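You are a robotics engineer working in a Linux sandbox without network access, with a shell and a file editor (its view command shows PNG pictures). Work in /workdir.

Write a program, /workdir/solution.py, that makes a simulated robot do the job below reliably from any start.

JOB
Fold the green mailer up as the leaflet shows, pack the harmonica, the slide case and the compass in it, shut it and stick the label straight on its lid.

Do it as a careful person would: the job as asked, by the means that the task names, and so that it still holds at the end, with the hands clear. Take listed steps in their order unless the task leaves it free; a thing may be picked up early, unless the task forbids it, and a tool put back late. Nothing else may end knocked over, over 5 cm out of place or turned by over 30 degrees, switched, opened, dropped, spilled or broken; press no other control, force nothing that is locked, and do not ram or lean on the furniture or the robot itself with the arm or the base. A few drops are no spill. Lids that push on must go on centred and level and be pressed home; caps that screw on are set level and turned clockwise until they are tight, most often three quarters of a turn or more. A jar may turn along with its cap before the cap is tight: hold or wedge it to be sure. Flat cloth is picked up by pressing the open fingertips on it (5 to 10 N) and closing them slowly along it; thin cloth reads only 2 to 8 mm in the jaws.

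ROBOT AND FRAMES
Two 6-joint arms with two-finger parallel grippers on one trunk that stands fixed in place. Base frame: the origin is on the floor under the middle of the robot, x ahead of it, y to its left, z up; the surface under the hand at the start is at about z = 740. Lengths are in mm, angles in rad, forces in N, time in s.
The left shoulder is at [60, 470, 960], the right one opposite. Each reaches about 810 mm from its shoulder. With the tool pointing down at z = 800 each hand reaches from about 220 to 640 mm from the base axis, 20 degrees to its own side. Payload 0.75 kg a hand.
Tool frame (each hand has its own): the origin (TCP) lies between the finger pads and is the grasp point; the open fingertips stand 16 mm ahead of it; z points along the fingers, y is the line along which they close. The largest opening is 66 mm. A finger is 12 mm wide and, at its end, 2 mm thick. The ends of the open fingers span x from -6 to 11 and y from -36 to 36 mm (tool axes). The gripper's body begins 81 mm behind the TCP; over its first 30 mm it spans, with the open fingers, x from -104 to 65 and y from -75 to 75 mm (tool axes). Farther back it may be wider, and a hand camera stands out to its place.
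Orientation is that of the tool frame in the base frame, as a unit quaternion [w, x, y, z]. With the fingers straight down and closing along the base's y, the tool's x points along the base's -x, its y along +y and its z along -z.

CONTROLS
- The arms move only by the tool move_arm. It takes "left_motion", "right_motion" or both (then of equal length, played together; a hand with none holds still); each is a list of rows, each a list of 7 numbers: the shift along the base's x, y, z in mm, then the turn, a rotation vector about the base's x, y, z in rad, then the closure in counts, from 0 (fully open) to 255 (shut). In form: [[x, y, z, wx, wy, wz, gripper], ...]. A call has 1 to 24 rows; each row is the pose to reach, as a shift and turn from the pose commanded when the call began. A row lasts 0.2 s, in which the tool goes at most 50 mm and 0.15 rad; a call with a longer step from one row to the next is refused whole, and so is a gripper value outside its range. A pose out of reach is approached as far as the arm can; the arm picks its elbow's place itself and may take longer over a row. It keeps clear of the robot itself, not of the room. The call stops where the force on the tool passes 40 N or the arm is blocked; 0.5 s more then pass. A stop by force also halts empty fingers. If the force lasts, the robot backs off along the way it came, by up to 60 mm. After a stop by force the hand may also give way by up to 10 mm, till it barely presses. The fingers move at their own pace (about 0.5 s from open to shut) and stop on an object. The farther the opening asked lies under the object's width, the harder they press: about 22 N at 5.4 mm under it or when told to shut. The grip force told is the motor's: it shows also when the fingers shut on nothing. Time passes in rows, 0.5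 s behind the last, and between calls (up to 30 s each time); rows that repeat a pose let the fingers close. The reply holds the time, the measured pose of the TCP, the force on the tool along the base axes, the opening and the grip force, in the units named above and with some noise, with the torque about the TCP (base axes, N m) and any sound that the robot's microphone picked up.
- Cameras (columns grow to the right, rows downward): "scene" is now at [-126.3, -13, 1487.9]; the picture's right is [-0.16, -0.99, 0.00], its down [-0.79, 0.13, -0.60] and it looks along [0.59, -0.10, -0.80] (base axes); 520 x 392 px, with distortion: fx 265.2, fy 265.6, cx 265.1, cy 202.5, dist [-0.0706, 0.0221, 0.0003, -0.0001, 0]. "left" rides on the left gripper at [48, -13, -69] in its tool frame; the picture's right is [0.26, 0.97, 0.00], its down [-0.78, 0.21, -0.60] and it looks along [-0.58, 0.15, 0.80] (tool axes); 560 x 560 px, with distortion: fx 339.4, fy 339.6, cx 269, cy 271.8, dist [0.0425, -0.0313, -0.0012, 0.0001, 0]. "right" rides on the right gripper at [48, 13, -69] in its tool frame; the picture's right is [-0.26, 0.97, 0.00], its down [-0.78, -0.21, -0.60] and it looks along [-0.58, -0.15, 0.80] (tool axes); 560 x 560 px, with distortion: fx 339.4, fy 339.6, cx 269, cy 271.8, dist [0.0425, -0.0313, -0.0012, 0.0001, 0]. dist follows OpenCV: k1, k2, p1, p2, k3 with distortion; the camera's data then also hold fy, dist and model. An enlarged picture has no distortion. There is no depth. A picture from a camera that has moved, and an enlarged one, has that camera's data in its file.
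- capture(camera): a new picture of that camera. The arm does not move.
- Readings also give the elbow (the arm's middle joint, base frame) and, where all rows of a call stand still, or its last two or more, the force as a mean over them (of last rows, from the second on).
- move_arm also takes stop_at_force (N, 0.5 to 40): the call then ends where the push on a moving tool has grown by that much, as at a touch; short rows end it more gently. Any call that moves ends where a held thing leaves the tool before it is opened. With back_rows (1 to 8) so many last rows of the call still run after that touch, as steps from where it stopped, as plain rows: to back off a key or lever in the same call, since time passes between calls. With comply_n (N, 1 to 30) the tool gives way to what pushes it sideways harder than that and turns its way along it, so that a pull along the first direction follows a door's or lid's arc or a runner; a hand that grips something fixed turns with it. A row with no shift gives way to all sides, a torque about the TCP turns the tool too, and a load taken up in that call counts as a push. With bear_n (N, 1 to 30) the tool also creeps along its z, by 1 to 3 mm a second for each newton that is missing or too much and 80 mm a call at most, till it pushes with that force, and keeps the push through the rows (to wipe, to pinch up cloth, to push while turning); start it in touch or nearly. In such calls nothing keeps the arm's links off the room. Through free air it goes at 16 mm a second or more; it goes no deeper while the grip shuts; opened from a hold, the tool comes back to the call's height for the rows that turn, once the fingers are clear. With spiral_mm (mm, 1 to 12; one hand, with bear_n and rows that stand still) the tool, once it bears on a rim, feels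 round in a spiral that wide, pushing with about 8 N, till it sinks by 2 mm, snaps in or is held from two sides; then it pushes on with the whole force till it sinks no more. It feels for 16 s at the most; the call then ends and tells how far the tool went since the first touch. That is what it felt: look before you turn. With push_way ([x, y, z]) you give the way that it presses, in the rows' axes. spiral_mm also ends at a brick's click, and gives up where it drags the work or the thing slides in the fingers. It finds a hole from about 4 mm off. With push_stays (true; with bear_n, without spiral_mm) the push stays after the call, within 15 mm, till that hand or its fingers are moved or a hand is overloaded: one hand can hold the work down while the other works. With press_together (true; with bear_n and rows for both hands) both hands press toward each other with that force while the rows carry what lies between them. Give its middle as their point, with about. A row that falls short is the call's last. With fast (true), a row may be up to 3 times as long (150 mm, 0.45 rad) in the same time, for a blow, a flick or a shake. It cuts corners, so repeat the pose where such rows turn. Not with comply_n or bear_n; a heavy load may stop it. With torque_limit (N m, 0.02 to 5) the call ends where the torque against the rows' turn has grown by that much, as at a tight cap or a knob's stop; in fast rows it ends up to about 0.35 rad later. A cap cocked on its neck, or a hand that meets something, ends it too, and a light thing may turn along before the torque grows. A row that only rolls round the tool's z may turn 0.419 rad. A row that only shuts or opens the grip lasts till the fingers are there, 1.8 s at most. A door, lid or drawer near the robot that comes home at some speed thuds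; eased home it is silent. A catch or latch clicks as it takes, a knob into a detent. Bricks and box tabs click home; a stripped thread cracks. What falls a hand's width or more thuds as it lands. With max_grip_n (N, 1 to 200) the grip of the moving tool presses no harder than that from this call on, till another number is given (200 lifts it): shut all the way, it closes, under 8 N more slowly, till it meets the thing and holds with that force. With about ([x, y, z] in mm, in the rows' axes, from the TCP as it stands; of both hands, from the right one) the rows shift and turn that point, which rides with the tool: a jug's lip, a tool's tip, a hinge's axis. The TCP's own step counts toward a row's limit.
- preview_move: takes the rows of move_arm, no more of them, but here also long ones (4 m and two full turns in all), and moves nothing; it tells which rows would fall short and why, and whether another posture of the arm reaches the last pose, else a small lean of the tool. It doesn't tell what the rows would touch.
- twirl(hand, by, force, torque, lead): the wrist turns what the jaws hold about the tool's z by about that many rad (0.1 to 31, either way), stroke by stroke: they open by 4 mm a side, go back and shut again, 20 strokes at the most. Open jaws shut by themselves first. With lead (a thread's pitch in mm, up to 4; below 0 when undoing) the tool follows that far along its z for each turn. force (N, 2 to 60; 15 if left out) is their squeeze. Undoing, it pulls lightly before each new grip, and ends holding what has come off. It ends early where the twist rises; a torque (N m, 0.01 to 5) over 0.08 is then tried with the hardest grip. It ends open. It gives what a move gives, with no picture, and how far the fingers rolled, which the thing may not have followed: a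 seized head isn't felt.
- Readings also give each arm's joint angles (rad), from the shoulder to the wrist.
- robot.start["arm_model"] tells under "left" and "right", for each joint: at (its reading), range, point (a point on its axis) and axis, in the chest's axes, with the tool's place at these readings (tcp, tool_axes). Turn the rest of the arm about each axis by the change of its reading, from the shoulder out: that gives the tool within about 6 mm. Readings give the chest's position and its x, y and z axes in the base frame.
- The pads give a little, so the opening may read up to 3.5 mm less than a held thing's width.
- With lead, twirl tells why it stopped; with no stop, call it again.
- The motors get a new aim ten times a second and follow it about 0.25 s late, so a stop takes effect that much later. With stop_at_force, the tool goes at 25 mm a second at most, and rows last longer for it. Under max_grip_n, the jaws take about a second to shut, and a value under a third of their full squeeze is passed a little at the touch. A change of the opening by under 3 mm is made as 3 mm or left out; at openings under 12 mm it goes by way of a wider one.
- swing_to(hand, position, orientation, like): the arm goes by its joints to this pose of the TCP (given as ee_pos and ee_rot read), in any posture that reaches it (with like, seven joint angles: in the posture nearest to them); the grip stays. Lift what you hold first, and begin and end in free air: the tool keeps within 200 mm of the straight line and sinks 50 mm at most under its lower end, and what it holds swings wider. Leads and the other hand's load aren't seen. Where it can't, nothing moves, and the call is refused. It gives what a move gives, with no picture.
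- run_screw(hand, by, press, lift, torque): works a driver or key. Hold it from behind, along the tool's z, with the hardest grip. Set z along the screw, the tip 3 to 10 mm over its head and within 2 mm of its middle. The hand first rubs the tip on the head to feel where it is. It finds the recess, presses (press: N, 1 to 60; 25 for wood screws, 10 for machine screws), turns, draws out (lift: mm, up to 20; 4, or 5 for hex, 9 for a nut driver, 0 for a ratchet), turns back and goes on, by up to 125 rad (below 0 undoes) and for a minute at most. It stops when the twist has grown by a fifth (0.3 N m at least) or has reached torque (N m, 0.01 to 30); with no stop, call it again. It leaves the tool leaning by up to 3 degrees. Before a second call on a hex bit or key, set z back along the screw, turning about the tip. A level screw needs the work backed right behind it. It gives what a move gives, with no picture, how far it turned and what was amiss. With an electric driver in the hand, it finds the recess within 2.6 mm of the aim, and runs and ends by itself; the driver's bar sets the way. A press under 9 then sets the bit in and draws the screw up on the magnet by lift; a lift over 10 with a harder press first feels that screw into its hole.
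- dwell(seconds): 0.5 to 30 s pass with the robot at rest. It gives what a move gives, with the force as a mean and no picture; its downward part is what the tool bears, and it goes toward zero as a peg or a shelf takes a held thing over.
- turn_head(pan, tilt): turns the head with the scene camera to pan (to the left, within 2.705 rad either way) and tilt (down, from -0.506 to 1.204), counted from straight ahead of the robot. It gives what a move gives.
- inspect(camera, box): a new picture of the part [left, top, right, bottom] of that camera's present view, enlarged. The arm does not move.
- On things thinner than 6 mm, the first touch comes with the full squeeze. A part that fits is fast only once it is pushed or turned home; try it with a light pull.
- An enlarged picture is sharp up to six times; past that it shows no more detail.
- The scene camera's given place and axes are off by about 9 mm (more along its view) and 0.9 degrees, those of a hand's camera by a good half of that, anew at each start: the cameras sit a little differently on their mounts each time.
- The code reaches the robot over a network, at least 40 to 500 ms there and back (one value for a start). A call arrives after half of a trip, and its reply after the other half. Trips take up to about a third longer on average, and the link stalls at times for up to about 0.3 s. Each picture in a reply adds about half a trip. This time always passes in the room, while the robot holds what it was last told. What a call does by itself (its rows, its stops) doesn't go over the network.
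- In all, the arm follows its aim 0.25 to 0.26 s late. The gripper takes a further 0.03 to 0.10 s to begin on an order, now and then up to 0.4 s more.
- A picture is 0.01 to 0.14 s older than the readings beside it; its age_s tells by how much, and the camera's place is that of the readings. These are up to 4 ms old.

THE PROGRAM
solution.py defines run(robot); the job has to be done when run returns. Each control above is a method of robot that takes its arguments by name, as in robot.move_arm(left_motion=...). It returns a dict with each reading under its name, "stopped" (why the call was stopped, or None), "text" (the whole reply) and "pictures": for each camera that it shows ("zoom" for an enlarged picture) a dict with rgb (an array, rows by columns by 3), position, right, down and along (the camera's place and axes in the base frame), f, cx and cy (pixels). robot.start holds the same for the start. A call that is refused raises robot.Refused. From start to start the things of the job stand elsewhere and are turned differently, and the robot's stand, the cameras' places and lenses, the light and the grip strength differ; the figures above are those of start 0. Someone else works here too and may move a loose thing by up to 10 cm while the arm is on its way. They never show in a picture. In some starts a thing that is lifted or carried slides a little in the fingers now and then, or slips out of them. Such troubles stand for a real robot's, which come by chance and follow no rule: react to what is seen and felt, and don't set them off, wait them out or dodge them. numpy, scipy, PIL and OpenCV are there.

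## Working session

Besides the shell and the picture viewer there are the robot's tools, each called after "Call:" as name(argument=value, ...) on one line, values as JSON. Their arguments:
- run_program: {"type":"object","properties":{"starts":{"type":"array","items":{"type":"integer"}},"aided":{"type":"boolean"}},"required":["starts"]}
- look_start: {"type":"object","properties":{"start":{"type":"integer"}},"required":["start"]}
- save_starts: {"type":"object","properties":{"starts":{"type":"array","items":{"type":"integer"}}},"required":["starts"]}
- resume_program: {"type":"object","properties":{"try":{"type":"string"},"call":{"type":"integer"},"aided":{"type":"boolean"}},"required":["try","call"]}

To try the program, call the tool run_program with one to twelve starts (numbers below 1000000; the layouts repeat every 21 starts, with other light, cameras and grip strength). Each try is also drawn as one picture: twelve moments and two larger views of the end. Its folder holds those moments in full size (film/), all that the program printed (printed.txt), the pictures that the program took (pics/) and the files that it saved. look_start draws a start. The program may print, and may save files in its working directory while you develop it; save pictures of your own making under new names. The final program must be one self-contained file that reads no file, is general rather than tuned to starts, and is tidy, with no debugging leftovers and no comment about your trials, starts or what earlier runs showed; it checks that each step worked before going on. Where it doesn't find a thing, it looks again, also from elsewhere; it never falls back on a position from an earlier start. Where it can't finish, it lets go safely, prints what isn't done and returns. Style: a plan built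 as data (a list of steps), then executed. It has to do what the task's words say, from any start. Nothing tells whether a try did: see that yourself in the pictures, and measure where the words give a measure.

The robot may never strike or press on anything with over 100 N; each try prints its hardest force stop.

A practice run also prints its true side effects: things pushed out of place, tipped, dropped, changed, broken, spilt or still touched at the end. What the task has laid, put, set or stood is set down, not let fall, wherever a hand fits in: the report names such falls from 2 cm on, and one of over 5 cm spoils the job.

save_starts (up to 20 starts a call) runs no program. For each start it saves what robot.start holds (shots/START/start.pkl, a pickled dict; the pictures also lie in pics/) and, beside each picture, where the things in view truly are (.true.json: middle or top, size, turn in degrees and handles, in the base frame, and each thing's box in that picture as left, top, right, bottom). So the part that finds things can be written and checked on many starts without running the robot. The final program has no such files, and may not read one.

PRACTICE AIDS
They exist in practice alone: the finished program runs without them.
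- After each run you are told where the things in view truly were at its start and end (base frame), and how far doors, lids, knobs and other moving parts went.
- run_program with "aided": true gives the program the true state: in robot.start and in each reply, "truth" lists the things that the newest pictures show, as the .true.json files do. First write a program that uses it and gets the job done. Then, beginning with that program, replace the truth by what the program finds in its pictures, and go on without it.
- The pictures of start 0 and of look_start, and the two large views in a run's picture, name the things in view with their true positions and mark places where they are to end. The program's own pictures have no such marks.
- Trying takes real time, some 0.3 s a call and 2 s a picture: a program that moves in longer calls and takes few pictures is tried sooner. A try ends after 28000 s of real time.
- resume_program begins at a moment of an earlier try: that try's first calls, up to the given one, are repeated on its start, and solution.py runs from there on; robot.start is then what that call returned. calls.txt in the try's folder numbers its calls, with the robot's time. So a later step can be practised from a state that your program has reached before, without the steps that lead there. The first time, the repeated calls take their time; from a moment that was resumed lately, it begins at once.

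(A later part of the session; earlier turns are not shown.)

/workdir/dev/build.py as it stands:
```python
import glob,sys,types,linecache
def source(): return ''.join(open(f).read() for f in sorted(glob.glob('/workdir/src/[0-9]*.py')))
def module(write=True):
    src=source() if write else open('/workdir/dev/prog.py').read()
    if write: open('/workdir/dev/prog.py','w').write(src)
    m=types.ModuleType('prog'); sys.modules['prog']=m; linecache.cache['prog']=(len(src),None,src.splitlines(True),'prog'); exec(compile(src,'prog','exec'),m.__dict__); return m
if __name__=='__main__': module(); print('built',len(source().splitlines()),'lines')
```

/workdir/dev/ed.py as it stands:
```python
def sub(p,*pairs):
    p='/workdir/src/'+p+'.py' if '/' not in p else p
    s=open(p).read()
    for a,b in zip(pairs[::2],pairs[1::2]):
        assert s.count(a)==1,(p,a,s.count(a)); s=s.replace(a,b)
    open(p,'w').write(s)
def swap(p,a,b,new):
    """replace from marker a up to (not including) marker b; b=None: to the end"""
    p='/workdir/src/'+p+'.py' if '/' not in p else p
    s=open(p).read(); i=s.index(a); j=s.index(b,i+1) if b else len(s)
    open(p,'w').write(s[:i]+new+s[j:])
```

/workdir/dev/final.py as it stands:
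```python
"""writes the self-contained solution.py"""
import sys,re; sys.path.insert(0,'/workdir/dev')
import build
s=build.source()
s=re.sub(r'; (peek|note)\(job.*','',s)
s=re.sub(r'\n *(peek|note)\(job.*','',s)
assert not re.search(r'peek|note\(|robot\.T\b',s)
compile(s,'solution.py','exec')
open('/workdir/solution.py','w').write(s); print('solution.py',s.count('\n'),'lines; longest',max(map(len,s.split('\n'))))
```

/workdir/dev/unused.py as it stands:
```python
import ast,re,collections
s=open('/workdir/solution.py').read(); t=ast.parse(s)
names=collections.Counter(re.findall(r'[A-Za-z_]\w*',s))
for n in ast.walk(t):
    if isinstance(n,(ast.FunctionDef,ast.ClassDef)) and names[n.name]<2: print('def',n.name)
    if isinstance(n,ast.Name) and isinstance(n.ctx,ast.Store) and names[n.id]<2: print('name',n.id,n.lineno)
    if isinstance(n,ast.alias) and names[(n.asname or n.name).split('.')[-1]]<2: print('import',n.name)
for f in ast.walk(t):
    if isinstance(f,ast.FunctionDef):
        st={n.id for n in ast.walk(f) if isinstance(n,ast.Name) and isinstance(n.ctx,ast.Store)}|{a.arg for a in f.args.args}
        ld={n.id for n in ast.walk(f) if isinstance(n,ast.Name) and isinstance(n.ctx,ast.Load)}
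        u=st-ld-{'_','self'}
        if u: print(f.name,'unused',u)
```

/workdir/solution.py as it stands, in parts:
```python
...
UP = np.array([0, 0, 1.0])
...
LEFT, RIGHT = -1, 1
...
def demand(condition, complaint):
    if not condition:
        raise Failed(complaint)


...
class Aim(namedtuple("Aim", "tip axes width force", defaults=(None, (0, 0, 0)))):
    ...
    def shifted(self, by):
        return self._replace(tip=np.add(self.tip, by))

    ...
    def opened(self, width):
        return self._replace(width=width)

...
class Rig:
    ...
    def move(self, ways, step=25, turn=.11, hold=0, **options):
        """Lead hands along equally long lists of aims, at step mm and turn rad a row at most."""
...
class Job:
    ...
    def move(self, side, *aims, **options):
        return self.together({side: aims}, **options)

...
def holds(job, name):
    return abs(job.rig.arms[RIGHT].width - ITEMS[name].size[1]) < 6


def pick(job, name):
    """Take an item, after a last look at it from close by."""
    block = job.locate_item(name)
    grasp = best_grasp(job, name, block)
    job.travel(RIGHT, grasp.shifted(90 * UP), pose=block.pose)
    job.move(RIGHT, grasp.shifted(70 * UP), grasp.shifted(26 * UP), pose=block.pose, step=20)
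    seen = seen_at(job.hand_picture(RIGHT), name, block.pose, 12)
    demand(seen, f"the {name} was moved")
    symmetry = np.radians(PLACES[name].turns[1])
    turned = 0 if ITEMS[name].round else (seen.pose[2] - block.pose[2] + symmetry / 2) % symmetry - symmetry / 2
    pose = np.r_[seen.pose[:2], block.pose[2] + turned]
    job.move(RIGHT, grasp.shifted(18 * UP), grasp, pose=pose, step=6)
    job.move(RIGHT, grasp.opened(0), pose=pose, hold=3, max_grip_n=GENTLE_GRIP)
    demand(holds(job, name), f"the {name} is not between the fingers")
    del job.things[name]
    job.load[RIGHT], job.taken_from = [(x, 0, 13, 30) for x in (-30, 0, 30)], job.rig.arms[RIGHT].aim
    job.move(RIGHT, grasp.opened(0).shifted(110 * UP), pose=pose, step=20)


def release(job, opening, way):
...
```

View /workdir/runs/130_start128/film.png

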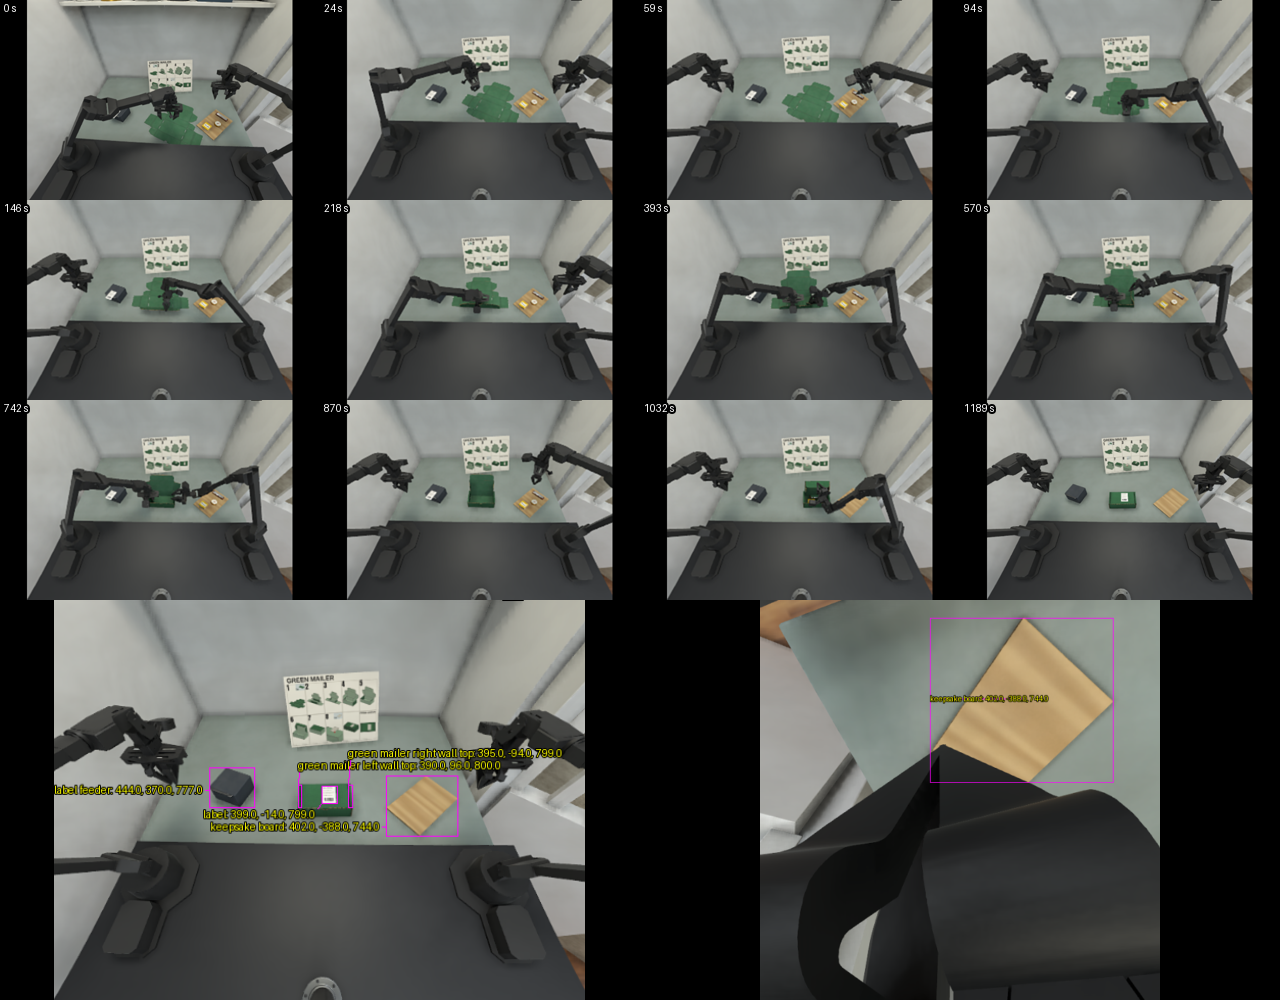

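```bash
cd /workdir && python3 - <<'EOF'
import glob,os,cv2,numpy as np
rows=[]
for s,a,b in ((123,605,642),(126,658,700),(128,526,556),(129,652,689)):
    fs=[f for f in sorted(glob.glob(f'runs/130_start{s}/pics/*.png')) if a<=int(os.path.basename(f).split('_')[0])<=b and ('zoom' in f or 'right' in f)]
    ims=[]
    for f in fs[:9]:
        im=cv2.imread(f); h=210; k=h/max(im.shape[:2]); im=cv2.resize(im,None,fx=k,fy=k,interpolation=cv2.INTER_AREA)
        t=np.zeros((h,h,3),np.uint8); t[:im.shape[0],:im.shape[1]]=im[:h,:h]
        cv2.putText(t,f'{s} '+os.path.basename(f)[:-4],(3,14),0,.45,(0,255,255),1); ims.append(t)
    print(s,len(fs))
    while len(ims)<9: ims.append(np.zeros((210,210,3),np.uint8))
    rows.append(np.hstack(ims))
cv2.imwrite('pics/slips130.png',np.vstack(rows))
EOF
```

```text
123 9
126 9
128 9
129 8
```

View /workdir/pics/slips130.png

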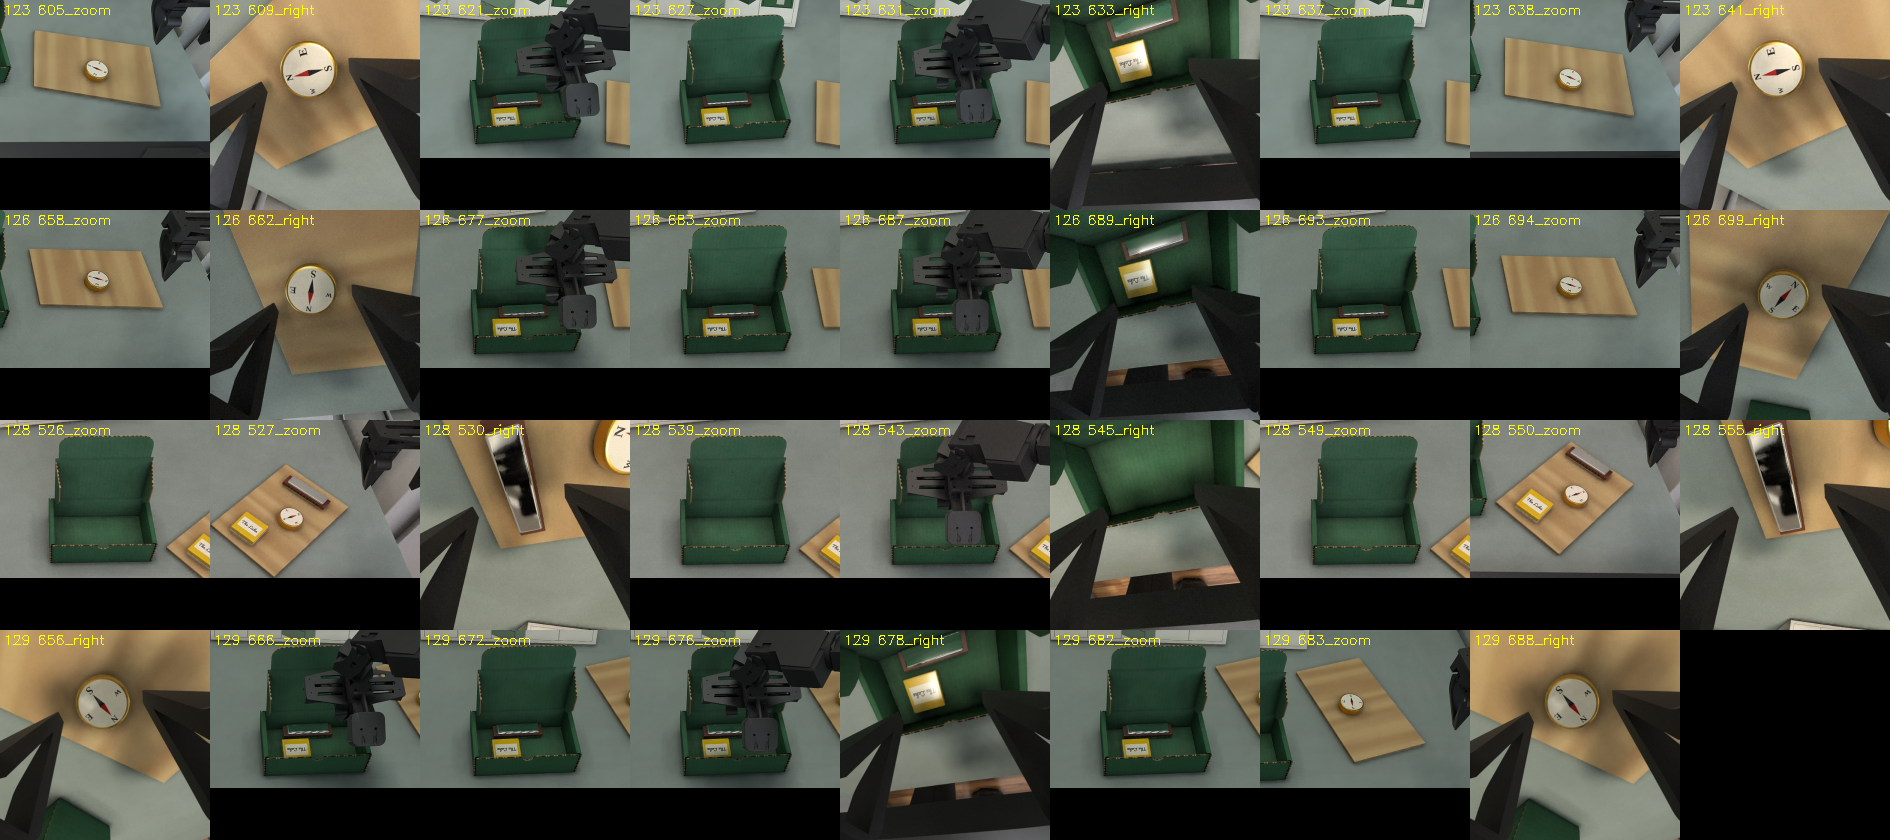

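```bash
cd /workdir && cat src/00_head.py src/10_mailer.py src/55_survey.py
```

```text
"""Fold the green mailer, pack it, shut it and label it.

The job is the list PLAN at the end of this file. Lengths are in mm, forces in N; angles are in
degrees, except joint angles and the yaw of a pose (rad). A pose is (x, y, yaw) on the table.
The mailer's frame has its origin under the middle of its floor, x to the right, y towards the
lid and z up. Hand targets are poses of the fingertips.
"""
import re
from collections import namedtuple
from itertools import product

import cv2
import numpy as np
from scipy.ndimage import map_coordinates
from scipy.optimize import least_squares
from scipy.sparse.csgraph import dijkstra
from scipy.spatial import cKDTree
from scipy.spatial.transform import Rotation

TABLE = 740.0
UP = np.array([0, 0, 1.0])
NO_POINTS = np.zeros((0, 3))
LEFT, RIGHT = -1, 1
HAND = {LEFT: "left", RIGHT: "right"}


class Failed(Exception):
    """A step did not have its effect."""


def demand(condition, complaint):
    if not condition:
        raise Failed(complaint)


# ---------------------------------------------------------------- rotations and frames

def unit(v):
    return np.asarray(v, float) / np.linalg.norm(v)


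def spin(vector):
    """The rotation matrix of a rotation vector."""
    return cv2.Rodrigues(np.array(vector, float))[0]


def turn_between(start, end):
    return Rotation.from_matrix(end @ start.T).as_rotvec()


def rot_x(degrees):
    return spin([np.radians(degrees), 0, 0])


def rot_y(degrees):
    return spin([0, np.radians(degrees), 0])


def rot_z(degrees):
    return spin([0, 0, np.radians(degrees)])


def cos_sin(degrees):
    return np.cos(np.radians(degrees)), np.sin(np.radians(degrees))


def tool_axes(fingers, jaws):
    """The orientation whose fingers point one way and close along another."""
    z = unit(fingers)
    y = unit(np.asarray(jaws, float) - z * np.dot(jaws, z))
    return np.c_[np.cross(y, z), y, z]


def frame(pose):
    return spin([0, 0, pose[2]]), np.array([pose[0], pose[1], TABLE])


def to_world(pose, points):
    rot, origin = frame(pose)
    return np.asarray(points, float) @ rot.T + origin


def to_local(pose, points):
    rot, origin = frame(pose)
    return (np.asarray(points, float) - origin) @ rot


def lattice(xs, ys, zs):
    return np.stack(np.meshgrid(xs, ys, zs, indexing="ij"), -1).reshape(-1, 3).astype(float)


# ---------------------------------------------------------------- the mailer as a hinged model

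CARD = 2.8
Panel = namedtuple("Panel", "parent hinge outward outline")


def part(side, name):
    return HAND[side] + " " + name


def make_panels():
    def square(x0, x1, y0, y1):
        return [(x0, y0), (x1, y0), (x1, y1), (x0, y1)]

    flap = [(83, 224.5), (83, 254), (81, 263.5), (76, 271), (68.5, 276), (59, 278)]
    ear = [(95, 60.5), (148, 61), (148, 97.8), (122.5, 111.8), (95, 113.8)]
    wing = [(87, 118), (96, 118.5), (105, 123.5), (126, 147.5), (137, 164), (137, 201.5), (87, 219)]
    panels = {
        "floor": Panel(None, None, None, square(-98, 98, -56.5, 56.5)),
        "front": Panel("floor", (0, -56.5), (0, -1), square(-96, 96, -115.3, -56.5)),
        "back": Panel("floor", (0, 56.5), (0, 1), square(-96, 96, 56.5, 115)),
        "lid": Panel("back", (0, 115), (0, 1), square(-88, 88, 115, 224.5)),
        "flap": Panel("lid", (0, 224.5), (0, 1), flap + [(-x, y) for x, y in flap[::-1]]),
    }
    for s in HAND:
        for name, parent, hinge, outline in (
                ("front ear", "front", 95, [(x, -y) for x, y in ear]),
                ("back ear", "back", 95, ear),
                ("outer", "floor", 98.2, square(98.2, 156.2, -58, 58)),
                ("rim", part(s, "outer"), 156.2, square(156.2, 163, -54, 54)),
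                ("inner", part(s, "rim"), 163, [(163, -54), (220.5, -51), (220.5, 51), (163, 54)]),
                ("wing", "lid", 87, wing)):
            panels[part(s, name)] = Panel(parent, (s * hinge, 0), (s, 0), [(s * x, y) for x, y in outline])
    return {name: p._replace(outline=np.array(p.outline, float)) for name, p in panels.items()}


PANELS = make_panels()
FOLDS = [name.replace("inner", "roll") for name in PANELS if not name.endswith(("floor", "rim"))]


def borders(outline):
    """The corners, next corners and outward normals of a convex outline."""
    ends = np.roll(outline, -1, 0)
    normals = (ends - outline)[:, ::-1] * [1, -1] / np.linalg.norm(ends - outline, axis=1)[:, None]
    return outline, ends, normals * np.sign((outline[0] - outline.mean(0)) @ normals[0])


def within(outline, points):
    corners, _, normals = borders(outline)
    return (points[:, :2] @ normals.T - (corners * normals).sum(1)).max(1) < 0


def cut_edges(outline):
    """Short pieces (start, end, outward normal) of an outline where no other panel joins it."""
    pieces = []
    for a, b, normal in zip(*borders(outline)):
        stops = np.linspace(a, b, int(np.linalg.norm(b - a) / 8) + 2)
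        pieces += [(p, q, normal) for p, q in zip(stops, stops[1:])]
    pieces = np.array(pieces)
    beyond = (pieces[:, 0] + pieces[:, 1]) / 2 + 1.5 * pieces[:, 2]
    return pieces[~np.any([within(p.outline, beyond) for p in PANELS.values()], 0)]


def at_height(points, z):
    return np.concatenate([points, np.full(points.shape[:-1] + (1,), z)], -1)


def fill(outline):
    low, high = outline.min(0) + .5, outline.max(0) - .5
    points = lattice(*[np.linspace(a, b, int((b - a) / 11) + 2) for a, b in zip(low, high)], [CARD / 2])
    return np.vstack([points[within(outline, points)], at_height(outline, CARD / 2)])


CUTS = {name: cut_edges(p.outline) for name, p in PANELS.items()}
FILLS = {name: fill(p.outline) for name, p in PANELS.items()}


def fold_frames(folds):
    """Each panel's (rotation, shift) in the mailer's frame. A side's 'roll' is its rim's and
    its inner wall's folds together."""
    frames = {"floor": (np.eye(3), np.zeros(3))}
    for name, panel in list(PANELS.items())[1:]:
        rolled = name.endswith(("rim", "inner"))
        angle = folds.get(name.split()[0] + " roll", 0) / 2 if rolled else folds.get(name, 0)
        rot = spin(np.radians(angle) * np.array([panel.outward[1], -panel.outward[0], 0]))
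        hinge = np.array([*panel.hinge, CARD / 2])
        outer_rot, shift = frames[panel.parent]
        frames[name] = outer_rot @ rot, outer_rot @ (hinge - rot @ hinge) + shift
    return frames


def on_panel(folds, name, x, y, off=0):
    """Where the point (x, y) of the flat blank lies, off its middle plane towards the inside."""
    rot, shift = fold_frames(folds)[name]
    return rot @ [x, y, CARD / 2 + off] + shift


def card_points(pose, folds):
    return to_world(pose, np.vstack([FILLS[name] @ rot.T + shift
                                     for name, (rot, shift) in fold_frames(folds).items()]))


# ---------------------------------------------------------------- step: get to know the room

Viewpoint = namedtuple("Viewpoint", "swivel tilt roll ahead aside distance")
VIEWPOINTS = [Viewpoint(*v) for v in (
    (20, 15, 0, 60, 80, 330), (70, 10, -50, 0, 40, 300), (80, 35, 40, 60, 60, 260), (45, 0, 70, 40, 100, 330),
    (90, 25, -100, 20, 120, 260), (60, 30, 0, -20, 150, 220), (30, 20, -130, 40, 120, 300))]


def view_aim(side, pose, view):
    axes = rot_z(side * view.swivel) @ rot_y(-view.tilt) @ rot_z(-side * view.roll) @ DOWN
    target = np.array([pose[0] + view.ahead, pose[1] - side * view.aside, TABLE])
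    tip = target - axes @ (view.distance * unit([-.35, -.1 * side, .93]) + [48, 0, -69] - TIP)
    tip[0] = max(tip[0], 290)
    inward = unit((shoulder(side) - tip) * [1, 1, 0])
    aims = [Aim(tip + d * inward, axes) for d in range(0, 200, 10)]
    return next((aim for aim in aims if freedom(side, [aim]) > 14), None)


def survey(job):
    """Find the blank and the things, and learn the arms' and cameras' errors from views of the blank."""
    job.park(RIGHT, LEFT)
    job.rig.read(job.robot.turn_head(pan=0.0, tilt=.95))
    job.search()
    job.look()
    job.locate_things()
    first_pose, sightings = job.pose, []
    for side in HAND:
        arm = job.rig.arms[side]
        for viewpoint in VIEWPOINTS:
            aim = view_aim(side, job.pose, viewpoint)
            if aim is None:
                continue
            job.go(side, aim)
            view = job.robot.capture(camera=HAND[side])["pictures"][HAND[side]]
            match = match_outline(hand_view(side, arm.joints, view, arm.errors), job.pose, (.08, 15))
            if match:
                sightings.append((side, arm.joints, view, match))
                job.pose = solve_errors(job.rig, sightings, job.pose, first_pose)
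        job.park(side)
        if sum(s[0] == side for s in sightings) < 4:
            raise Failed("too few views of the blank")
    pose, job.pose = job.pose, first_pose
    job.look()
    if np.linalg.norm((job.pose - first_pose) * [1, 1, 200]) > 3:
        raise Failed("the blank was moved")
    job.pose = pose
    for _ in range(2):
        match = match_outline(job.zoom(card_points(pose, {})), pose, (.02, 10))
        if match is None:
            raise Failed("the blank is not to be made out")
        job.scene_error = job.scene_error + match.change
    job.locate_things()
```

```bash
cd /workdir && cat src/40_things.py; grep -n -E "open\(|import |print\(|#" solution.py | cut -c1-170
```

```text
# ---------------------------------------------------------------- finding the other things

class Block(namedtuple("Block", "pose size base")):
    """An upright box that stands base mm above the table. Its length lies along its frame's x."""

    def points(self):
        spans = [np.linspace(-s / 2, s / 2, int(s / 12) + 2) for s in self.size]
        return to_world(self.pose, lattice(*spans) + [0, 0, self.base + self.size[2] / 2])

    def covers(self, point):
        return (abs(to_local(self.pose, point)[:2]) < np.array(self.size[:2]) / 2).all()


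Patch = namedtuple("Patch", "pose length width fullness")
Item = namedtuple("Item", "size round inset coloured colour")
ITEMS = {
    "harmonica": Item((100, 27, 18), False, (86, 23), (5, 13), lambda top: (top.red - .8 * top.yellow - .1) / .12),
    "slide case": Item((54, 54, 17), False, (44, 27), (0, 7), lambda top: (top.yellow - abs(top.red) - .22) / .2),
    "compass": Item((50, 50, 16), True, (47, 47), (1, 14), lambda top: (top.yellow + top.red - .7) / .2),
}
BOARD_TOP = 8
LABEL_SIZE = (50, 76, 1)
FEEDER_SIZE = (120, 118, 75)
FEEDER_BEHIND_LABEL = 45
WHOLE_TABLE = ((180, -700), (800, 700))


def white_balanced(rgb):
    """A picture without the camera's colour cast, which its nearly grey parts tell."""
    sample = rgb[::4, ::4].reshape(-1, 3) + 1
    grey = sample[np.ptp(sample, axis=1) < .25 * sample.mean(1)].sum(0) + 1
    return rgb * np.float32(grey.mean() / grey)


class TopView:
    """The colours of a picture on a level grid, height mm above the table, between two corners."""

    def __init__(self, view, corners, height, pitch=.5):
        (x0, y0), (x1, y1) = corners
        self.pitch = pitch
        cells = np.dstack(np.meshgrid(np.arange(x0, x1, pitch), np.arange(y0, y1, pitch)))
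        self.grid = at_height(cells, TABLE + height)
        pixels = np.float32(project(view, self.grid))
        pixels[(self.grid - view["position"]) @ view["along"] < 30] = -9
        red, green, blue = cv2.split(cv2.remap(white_balanced(blur(view["rgb"], .7)), pixels, None, cv2.INTER_LINEAR))
        self.light = (red + green + blue) / 3
        self.yellow = (np.minimum(red, green) - blue) / (self.light + 10)
        self.red = (red - green) / (self.light + 10)
        self.wood = (self.yellow > .17) & (self.red > .12)

    def patches(self, mask, thinnest, gap):
        """The rectangles round the parts of a mask that are thick enough, joined over gaps."""
        mask = blobs(mask, int(thinnest / self.pitch))
        count, labels = cv2.connectedComponents(cv2.dilate(mask, np.ones((int(gap / self.pitch) + 1,) * 2)))
        found = []
        for k in range(1, count):
            hull = cv2.convexHull(np.float32(self.grid[(labels == k) & (mask > 0)][:, :2]))
            (x, y), (a, b), angle = cv2.minAreaRect(hull)
            found.append(Patch(np.array([x, y, np.radians(angle + 90 * (a < b))]), max(a, b), min(a, b),
                               cv2.contourArea(hull) / (a * b + 1)))
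        return found


def best_patch(patches, length, width, tolerance):
    def misfit(patch):
        return max(abs(patch.length - length), abs(patch.width - width))

    return min((p for p in patches if misfit(p) < tolerance), key=misfit, default=None)


def draw_item(item, yaw, slant, pitch):
    """An item's coloured rim and sides as a view with this slant shows them at the level of its top."""
    def outline(size):
        corners = [cos_sin(a) for a in range(0, 360, 10)] if item.round else [(1, 1), (-1, 1), (-1, -1), (1, -1)]
        return (np.array(corners) * size[:2] / 2) @ rot_z(yaw)[:2, :2].T

    half = int((max(item.size) / 2 + 18) / pitch)
    image = np.zeros((2 * half + 1, 2 * half + 1), np.uint8)
    for size, depths, value in ((item.size, item.coloured, 1), (item.inset, (0, item.coloured[0]), 0)):
        points = np.vstack([outline(size) + slant * depth for depth in depths])
        cv2.fillConvexPoly(image, cv2.convexHull(np.int32((points / pitch + half) * 16)), value, shift=4)
    return blur(image, 1)


def match_item(view, item, corners, base, yaws, pitch, reach=np.inf):
    """How well, and at which pose, an item's drawing fits between two corners, within reach of their middle."""
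    top = TopView(view, corners, base + item.size[2], pitch)
    allowed = (abs(top.grid[..., :2] - np.mean(corners, 0)) < reach).all(-1)
    colour = blur(np.clip(item.colour(top), 0, 1), 1)
    ray = view["position"] - top.grid.mean((0, 1))
    fits = []
    for yaw in yaws:
        drawing = draw_item(item, yaw, ray[:2] / ray[2], pitch)
        shared, own = (cv2.filter2D(a, -1, b, borderType=cv2.BORDER_CONSTANT) for a, b in (
            (colour, drawing), (colour ** 2, np.float32(blur(drawing, 4 / pitch) > .01))))
        scores = allowed * 2 * shared / (own + (drawing ** 2).sum())
        at = np.unravel_index(scores.argmax(), scores.shape)
        fits.append((scores[at], *top.grid[at][:2], np.radians(yaw)))
    return max(fits)


def around(place, reach):
    return np.array(place[:2]) + np.outer([-1, 1], [reach, reach])


def find_item(view, name, corners, least_fit):
    """An item as a block that lies on the board or on the table, or None."""
    item, base = ITEMS[name], BOARD_TOP
    _, *place, yaw = match_item(view, item, corners, base, range(0, 1 if item.round else 180, 6), 1.5)
    near = around(place, max(item.size) / 2 + 20)
    if TopView(view, near, base, 2).wood.mean() < .15:
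        base = 0
    yaws = [0] if item.round else np.degrees(yaw) + np.arange(-6, 7)
    fit, *pose = match_item(view, item, near, base, yaws, .5)
    return Block(np.array(pose), item.size, base) if fit > least_fit else None


def find_label(view, corners, height=FEEDER_SIZE[2]):
    """The pose of the label at a height, with y along it and away from the robot, or None."""
    top = TopView(view, corners, height)
    paper = cv2.morphologyEx(top.light, cv2.MORPH_CLOSE, np.ones((7, 7)))
    patches = [patch for share in (.9, .85, .78, .7)
               for patch in top.patches(paper > share * np.percentile(paper, 99.5), 1.5, 0)]
    patch = best_patch(patches, *LABEL_SIZE[1::-1], 9)
    return patch and np.array([*patch.pose[:2], (patch.pose[2] + np.pi / 2) % np.pi - np.pi])


def overhang(view, label):
    """How far the label stands over the feeder's front, told by where the dark top ends behind it."""
    ys = np.arange(LABEL_SIZE[1] / 2 + 8, FEEDER_SIZE[1])
    pixels = project(view, to_world(label, lattice([0], ys, [FEEDER_SIZE[2]])))
    light = map_coordinates(blur(view["rgb"], 1).mean(-1), pixels.T[::-1], order=1, mode="nearest")
    return ys[np.gradient(light).argmax()] + LABEL_SIZE[1] / 2 - FEEDER_SIZE[1]


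def feeder_under(label):
    """The feeder together with the label that hangs over its front."""
    depth = FEEDER_BEHIND_LABEL + (FEEDER_SIZE[1] + LABEL_SIZE[1]) / 2
    middle = to_world(label, [0, (depth - LABEL_SIZE[1]) / 2, 0])
    return Block(np.r_[middle[:2], label[2]], (FEEDER_SIZE[0], depth, FEEDER_SIZE[2]), 0)


def find_board(view):
    top = TopView(view, WHOLE_TABLE, BOARD_TOP, 2)
    patch = best_patch(top.patches(top.wood, 10, 0), 260, 160, 70)
    return patch and Block(patch.pose, (patch.length, patch.width, BOARD_TOP), 0)


def leaflet_points(view):
    """Points that fill the room above the pale paper at the back of the table."""
    top = TopView(view, ((560, -350), (780, 350)), 0, 3)
    pale = (top.light > 1.25 * np.percentile(top.light, 35)) & (top.yellow < .15)
    paper = blobs(cv2.morphologyEx(np.uint8(pale), cv2.MORPH_CLOSE, np.ones((5, 5))), 7)
    foot = top.grid[::4, ::4][paper[::4, ::4] > 0]
    return (foot + np.arange(0, 200, 25)[:, None, None] * UP).reshape(-1, 3)


8:import re
9:from collections import namedtuple
10:from itertools import product
12:import cv2
13:import numpy as np
14:from scipy.ndimage import map_coordinates
15:from scipy.optimize import least_squares
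16:from scipy.sparse.csgraph import dijkstra
17:from scipy.spatial import cKDTree
18:from scipy.spatial.transform import Rotation
36:# ---------------------------------------------------------------- rotations and frames
92:# ---------------------------------------------------------------- the mailer as a hinged model
194:# ---------------------------------------------------------------- the arms
300:        self.errors = np.zeros(12)  # six joint offsets, then the turn and the shift of the camera's mount
478:# ---------------------------------------------------------------- ways through free air
560:# ---------------------------------------------------------------- pictures
630:# ---------------------------------------------------------------- following the mailer
747:# ---------------------------------------------------------------- calibration on the flat blank
841:# ---------------------------------------------------------------- finding the other things
998:# ---------------------------------------------------------------- the robot at its table
1141:# ---------------------------------------------------------------- step: get to know the room
1195:# ---------------------------------------------------------------- holding and moving the mailer
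1328:# ---------------------------------------------------------------- steps: front wall, back wall, ears
1536:# ---------------------------------------------------------------- steps: the side walls
1731:# ---------------------------------------------------------------- step: pack an item
1733:Place = namedtuple("Place", "tip picked laid turns play")  # play: how far it can slide in the fingers and stay held
1742:CLOSE_FIT, EXPECTED_FIT = .42, .22  # how well a hand camera's view has to fit: anywhere, and where the item should be
1833:# ---------------------------------------------------------------- steps: the tuck flap and the lid
1836:FLAP_CREASED = 22  # the scene camera sees the folded flap nearly edge on, which blurs its angle
1924:# ---------------------------------------------------------------- steps: the label
1927:LABEL_PLACE = 18 * ACROSS  # right of the lid's middle, as the leaflet shows
1928:Hold = namedtuple("Hold", "aside free swivel")  # where, how far from its end and how slantwise the label is held
2045:# ---------------------------------------------------------------- the plan
2093:            print(f"Trouble while trying to {step.aim}: {trouble}")
2098:            print(f"Trouble while letting go: {trouble}")
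2106:            print("Not done:", "; ".join(step.aim for step in PLAN[number:]))
2108:    print("The mailer is folded, packed, shut and labelled.")
```

```bash
cd /workdir && ls pics | head -60
```

```text
a.png
end130.png
packed130.png
rect_raw.png
sheet0.png
sheet1.png
slips130.png
```

```bash
cd /workdir && python3 - <<'EOF'
import sys; sys.path.insert(0,'dev')
from ed import *
sub('75_packing','''    job.move(RIGHT, grasp.opened(0).shifted(110 * UP), pose=pose, step=20)
''','''    job.move(RIGHT, grasp.opened(0).shifted(110 * UP), pose=pose, step=20)
    demand(holds(job, name), f"the {name} slipped out as it was lifted")
''')
EOF
python3 dev/build.py && python3 dev/final.py && python3 dev/unused.py; cp solution.py dev/solution_131.py; diff dev/solution_130.py solution.py
```

```text
built 2116 lines
solution.py 2109 lines; longest 120
def __call__
1783a1784
>     demand(holds(job, name), f"the {name} slipped out as it was lifted")
```

Call:
run_program(starts=[133,134,135,136,137,138,139,140,141,142,143,144])

```text
start 133: the program ran to its end; ended at 1346 s after 736 calls; force stops 0; side effects: none; picture: runs/131_start133/film.png
truly, at the start (base frame, mm): green mailer middle [357.0, -20.0, 741.0], turned -119.0 degrees; harmonica middle [600.0, -446.0, 757.0], turned -82.0 degrees; green mailer inside top [360.0, -22.0, 743.0], turned -119.0 degrees; slide case middle [429.0, -440.0, 756.0], turned -81.0 degrees; compass middle [517.0, -473.0, 756.0], turned -105.0 degrees; label middle [359.0, 285.0, 815.0], turned -89.0 degrees; green mailer front wall middle [282.0, 21.0, 741.0], turned to 0.0 degrees (shut 90.0, open 0.0); green mailer back wall middle [432.0, -61.0, 741.0], turned to -0.0 degrees (shut 90.0, open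 0.0); green mailer left outer wall middle [418.0, 92.0, 741.0], turned to -0.0 degrees (shut 90.0, open 0.0); green mailer right outer wall middle [295.0, -132.0, 741.0], turned to -0.0 degrees (shut 90.0, open 0.0); green mailer left front ear middle [340.0, 125.0, 741.0], turned to -0.0 degrees (shut 90.0, open 0.0); green mailer right front ear middle [225.0, -85.0, 741.0], turned to -0.0 degrees (shut 90.0, open 0.0); green mailer left back ear middle [488.0, 45.0, 741.0], turned to 0.0 degrees (shut 90.0, open 0.0); green mailer left wall top middle [434.0, 120.0, 741.0], turned to 0.0 degrees (shut 90.0, open 0.0); green mailer right back ear middle [373.0, -166.0, 741.0], turned to 0.0 degrees (shut 90.0, open 0.0); green mailer right wall top middle [280.0, -160.0, 741.0], turned to 0.0 degrees (shut 90.0, open 0.0)
truly, at the end (base frame, mm): green mailer middle [403.0, 33.0, 741.0], turned -82.0 degrees; label middle [406.0, 18.0, 799.0], turned -82.0 degrees; label feeder middle [404.0, 286.0, 777.0], turned -89.0 degrees; keepsake board middle [515.0, -453.0, 744.0], turned -85.0 degrees; green mailer left wall top middle [389.0, 127.0, 800.0], turned to 80.5 degrees (shut 90.0, open 0.0); green mailer left front ear middle [357.0, 122.0, 769.0], turned to 89.5 degrees (shut 90.0, open 0.0); green mailer left outer wall middle [388.0, 130.0, 771.0], turned to 89.6 degrees (shut 90.0, open 0.0); green mailer left inner wall middle [389.0, 123.0, 772.0], turned to 98.7 degrees (shut 90.0, open 0.0); green mailer left lid wing middle [391.0, 116.0, 776.0], turned to 96.7 degrees (shut 90.0, open 0.0); green mailer right wall top middle [417.0, -61.0, 799.0], turned to 92.9 degrees (shut 90.0, open 0.0)
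truly, parts that move: green mailer front wall turns from 90 (shut) to 0 (open) degrees: 0 at the start, 0 to 141.6 on the way, 89.4 at the end; green mailer back wall turns from 90 (shut) to 0 (open) degrees: -0 at the start, -0 to 138.7 on the way, 91 at the end; green mailer left outer wall turns from 90 (shut) to 0 (open) degrees: -0 at the start, -0 to 90.5 on the way, 89.6 at the end; green mailer right outer wall turns from 90 (shut) to 0 (open) degrees: -0 at the start, -0 to 91.4 on the way, 89.5 at the end; green mailer left front ear turns from 90 (shut) to 0 (open) degrees: -0 at the start, -14.1 to 151.1 on the way, 89.5 at the end; green mailer right front ear turns from 90 (shut) to 0 (open) degrees: -0 at the start, -14.1 to 146.3 on the way, 89.5 at the end; green mailer left back ear turns from 90 (shut) to 0 (open) degrees: 0 at the start, -1.2 to 155.4 on the way, 89.5 at the end; green mailer left wall top turns from 90 (shut) to 0 (open) degrees: 0 at the start, -0.1 to 98.3 on the way, 80.5 at the end
Trouble while trying to pack the harmonica: the harmonica slipped out as it was lifted
The mailer is folded, packed, shut and labelled.

start 134: the program ran to its end; ended at 1275 s after 740 calls; force stops 1, the hardest at 40 N; side effects: none; picture: runs/131_start134/film.png
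truly, at the start (base frame, mm): green mailer middle [281.0, -88.0, 741.0], turned -72.0 degrees; harmonica middle [530.0, -332.0, 757.0], turned -2.0 degrees; green mailer inside top [285.0, -86.0, 743.0], turned -72.0 degrees; slide case middle [495.0, -499.0, 756.0], turned -1.0 degrees; compass middle [542.0, -418.0, 756.0], turned -25.0 degrees; label middle [357.0, 317.0, 815.0], turned -99.0 degrees; green mailer left back ear middle [324.0, 52.0, 741.0], turned to 0.0 degrees (shut 90.0, open 0.0); green mailer left lid wing middle [409.0, 68.0, 741.0], turned to 0.0 degrees (shut 90.0, open 0.0); green mailer back wall middle [362.0, -61.0, 741.0], turned to -0.0 degrees (shut 90.0, open 0.0); green mailer lid middle [442.0, -35.0, 741.0], turned to -0.0 degrees (shut 90.0, open 0.0); green mailer left outer wall middle [241.0, 34.0, 741.0], turned to -0.0 degrees (shut 90.0, open 0.0); keepsake board middle [523.0, -416.0, 744.0], turned -5.0 degrees; green mailer left wall top middle [231.0, 64.0, 741.0], turned to 0.0 degrees (shut 90.0, open 0.0); green mailer left inner wall middle [222.0, 95.0, 741.0], turned to 0.0 degrees (shut 90.0, open 0.0); green mailer tuck flap middle [518.0, -10.0, 741.0], turned to -0.0 degrees (shut 90.0, open 0.0); green mailer right inner wall middle [340.0, -270.0, 741.0], turned to 0.0 degrees (shut 90.0, open 0.0)
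truly, at the end (base frame, mm): label middle [417.0, -13.0, 799.0], turned -88.0 degrees; label feeder middle [401.0, 310.0, 777.0], turned -99.0 degrees; keepsake board middle [523.0, -416.0, 744.0], turned -5.0 degrees; green mailer left wall top middle [407.0, 96.0, 800.0], turned to 80.2 degrees (shut 90.0, open 0.0); green mailer right wall top middle [413.0, -94.0, 799.0], turned to 93.5 degrees (shut 90.0, open 0.0); green mailer left front ear middle [375.0, 95.0, 769.0], turned to 89.5 degrees (shut 90.0, open 0.0); green mailer left outer wall middle [407.0, 99.0, 771.0], turned to 89.6 degrees (shut 90.0, open 0.0); green mailer right outer wall middle [413.0, -98.0, 771.0], turned to 89.5 degrees (shut 90.0, open 0.0); green mailer left inner wall middle [407.0, 92.0, 772.0], turned to 99.0 degrees (shut 90.0, open 0.0); green mailer right inner wall middle [413.0, -90.0, 771.0], turned to 85.7 degrees (shut 90.0, open 0.0); green mailer left lid wing middle [408.0, 85.0, 776.0], turned to 96.8 degrees (shut 90.0, open 0.0); green mailer right lid wing middle [413.0, -85.0, 776.0], turned to 92.0 degrees (shut 90.0, open 0.0)
truly, parts that move: green mailer left back ear turns from 90 (shut) to 0 (open) degrees: 0 at the start, -1.2 to 156 on the way, 89.5 at the end; green mailer left lid wing turns from 90 (shut) to 0 (open) degrees: 0 at the start, -3.6 to 162.9 on the way, 96.8 at the end; green mailer back wall turns from 90 (shut) to 0 (open) degrees: -0 at the start, -0 to 138.3 on the way, 91 at the end; green mailer lid turns from 90 (shut) to 0 (open) degrees: -0 at the start, -3.6 to 91.5 on the way, 91.4 at the end; green mailer left outer wall turns from 90 (shut) to 0 (open) degrees: -0 at the start, -0 to 90.5 on the way, 89.6 at the end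; green mailer left wall top turns from 90 (shut) to 0 (open) degrees: 0 at the start, 0 to 98.2 on the way, 80.2 at the end; green mailer left inner wall turns from 90 (shut) to 0 (open) degrees: 0 at the start, -0.1 to 106.9 on the way, 99 at the end; green mailer tuck flap turns from 90 (shut) to 0 (open) degrees: -0 at the start, -0 to 126.2 on the way, 88.1 at the end
Trouble while trying to square the blank: stopped in row 17 (left hand): the force on the tool passed its limit at 40 N (the readings are from after the stop); the commanded pose is now the measured one
The mailer is folded, packed, shut and labelled.

start 135: the program ran to its end; ended at 1236 s after 673 calls; force stops 0; side effects: none; picture: runs/131_start135/film.png
truly, at the start (base frame, mm): green mailer middle [320.0, -61.0, 741.0], turned -89.0 degrees; harmonica middle [543.0, -371.0, 757.0], turned -60.0 degrees; green mailer inside top [324.0, -61.0, 743.0], turned -89.0 degrees; slide case middle [383.0, -432.0, 756.0], turned -59.0 degrees; compass middle [477.0, -428.0, 756.0], turned -83.0 degrees; label middle [396.0, 296.0, 815.0], turned -65.0 degrees; green mailer left outer wall middle [318.0, 66.0, 741.0], turned to -0.0 degrees (shut 90.0, open 0.0); green mailer left back ear middle [402.0, 60.0, 741.0], turned to 0.0 degrees (shut 90.0, open 0.0); green mailer left wall top middle [317.0, 98.0, 741.0], turned to 0.0 degrees (shut 90.0, open 0.0); green mailer back wall middle [406.0, -60.0, 741.0], turned to -0.0 degrees (shut 90.0, open 0.0); green mailer left inner wall middle [316.0, 130.0, 741.0], turned to 0.0 degrees (shut 90.0, open 0.0); green mailer left front ear middle [234.0, 57.0, 741.0], turned to -0.0 degrees (shut 90.0, open 0.0);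 green mailer left lid wing middle [488.0, 50.0, 741.0], turned to 0.0 degrees (shut 90.0, open 0.0); green mailer front wall middle [235.0, -63.0, 741.0], turned to 0.0 degrees (shut 90.0, open 0.0); keepsake board middle [468.0, -410.0, 744.0], turned -63.0 degrees; green mailer lid middle [489.0, -58.0, 741.0], turned to -0.0 degrees (shut 90.0, open 0.0)
truly, at the end (base frame, mm): green mailer middle [390.0, 11.0, 741.0], turned -86.0 degrees; label middle [394.0, -4.0, 799.0], turned -86.0 degrees; label feeder middle [437.0, 315.0, 777.0], turned -65.0 degrees; keepsake board middle [468.0, -410.0, 744.0], turned -63.0 degrees; green mailer left wall top middle [383.0, 106.0, 800.0], turned to 79.9 degrees (shut 90.0, open 0.0); green mailer left front ear middle [351.0, 104.0, 769.0], turned to 89.5 degrees (shut 90.0, open 0.0); green mailer left outer wall middle [383.0, 109.0, 771.0], turned to 89.6 degrees (shut 90.0, open 0.0); green mailer left inner wall middle [384.0, 102.0, 772.0], turned to 99.3 degrees (shut 90.0, open 0.0); green mailer left lid wing middle [385.0, 96.0, 776.0], turned to 94.9 degrees (shut 90.0, open 0.0); green mailer right wall top middle [397.0, -84.0, 799.0], turned to 93.6 degrees (shut 90.0, open 0.0); green mailer right outer wall middle [397.0, -87.0, 771.0], turned to 89.5 degrees (shut 90.0, open 0.0); green mailer right inner wall middle [397.0, -80.0, 771.0], turned to 85.7 degrees (shut 90.0, open 0.0); green mailer right lid wing middle [397.0, -74.0, 776.0], turned to 93.3 degrees (shut 90.0, open 0.0)
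truly, parts that move: green mailer left outer wall turns from 90 (shut) to 0 (open) degrees: -0 at the start, -0 to 90.5 on the way, 89.6 at the end; green mailer left back ear turns from 90 (shut) to 0 (open) degrees: 0 at the start, -1.2 to 151.5 on the way, 89.5 at the end; green mailer left wall top turns from 90 (shut) to 0 (open) degrees: 0 at the start, -0.1 to 98.9 on the way, 79.9 at the end; green mailer back wall turns from 90 (shut) to 0 (open) degrees: -0 at the start, -0 to 138.2 on the way, 90.9 at the end; green mailer left inner wall turns from 90 (shut) to 0 (open) degrees: 0 at the start, -0.1 to 109.1 on the way, 99.3 at the end; green mailer left front ear turns from 90 (shut) to 0 (open) degrees: -0 at the start, -14.9 to 151.2 on the way, 89.5 at the end; green mailer left lid wing turns from 90 (shut) to 0 (open) degrees: 0 at the start, -1.5 to 159 on the way, 94.9 at the end; green mailer front wall turns from 90 (shut) to 0 (open) degrees: 0 at the start, 0 to 141.9 on the way, 89.4 at the end
The mailer is folded, packed, shut and labelled.

start 136: the program ran to its end; ended at 1418 s after 695 calls; force stops 0; side effects: none; picture: runs/131_start136/film.png
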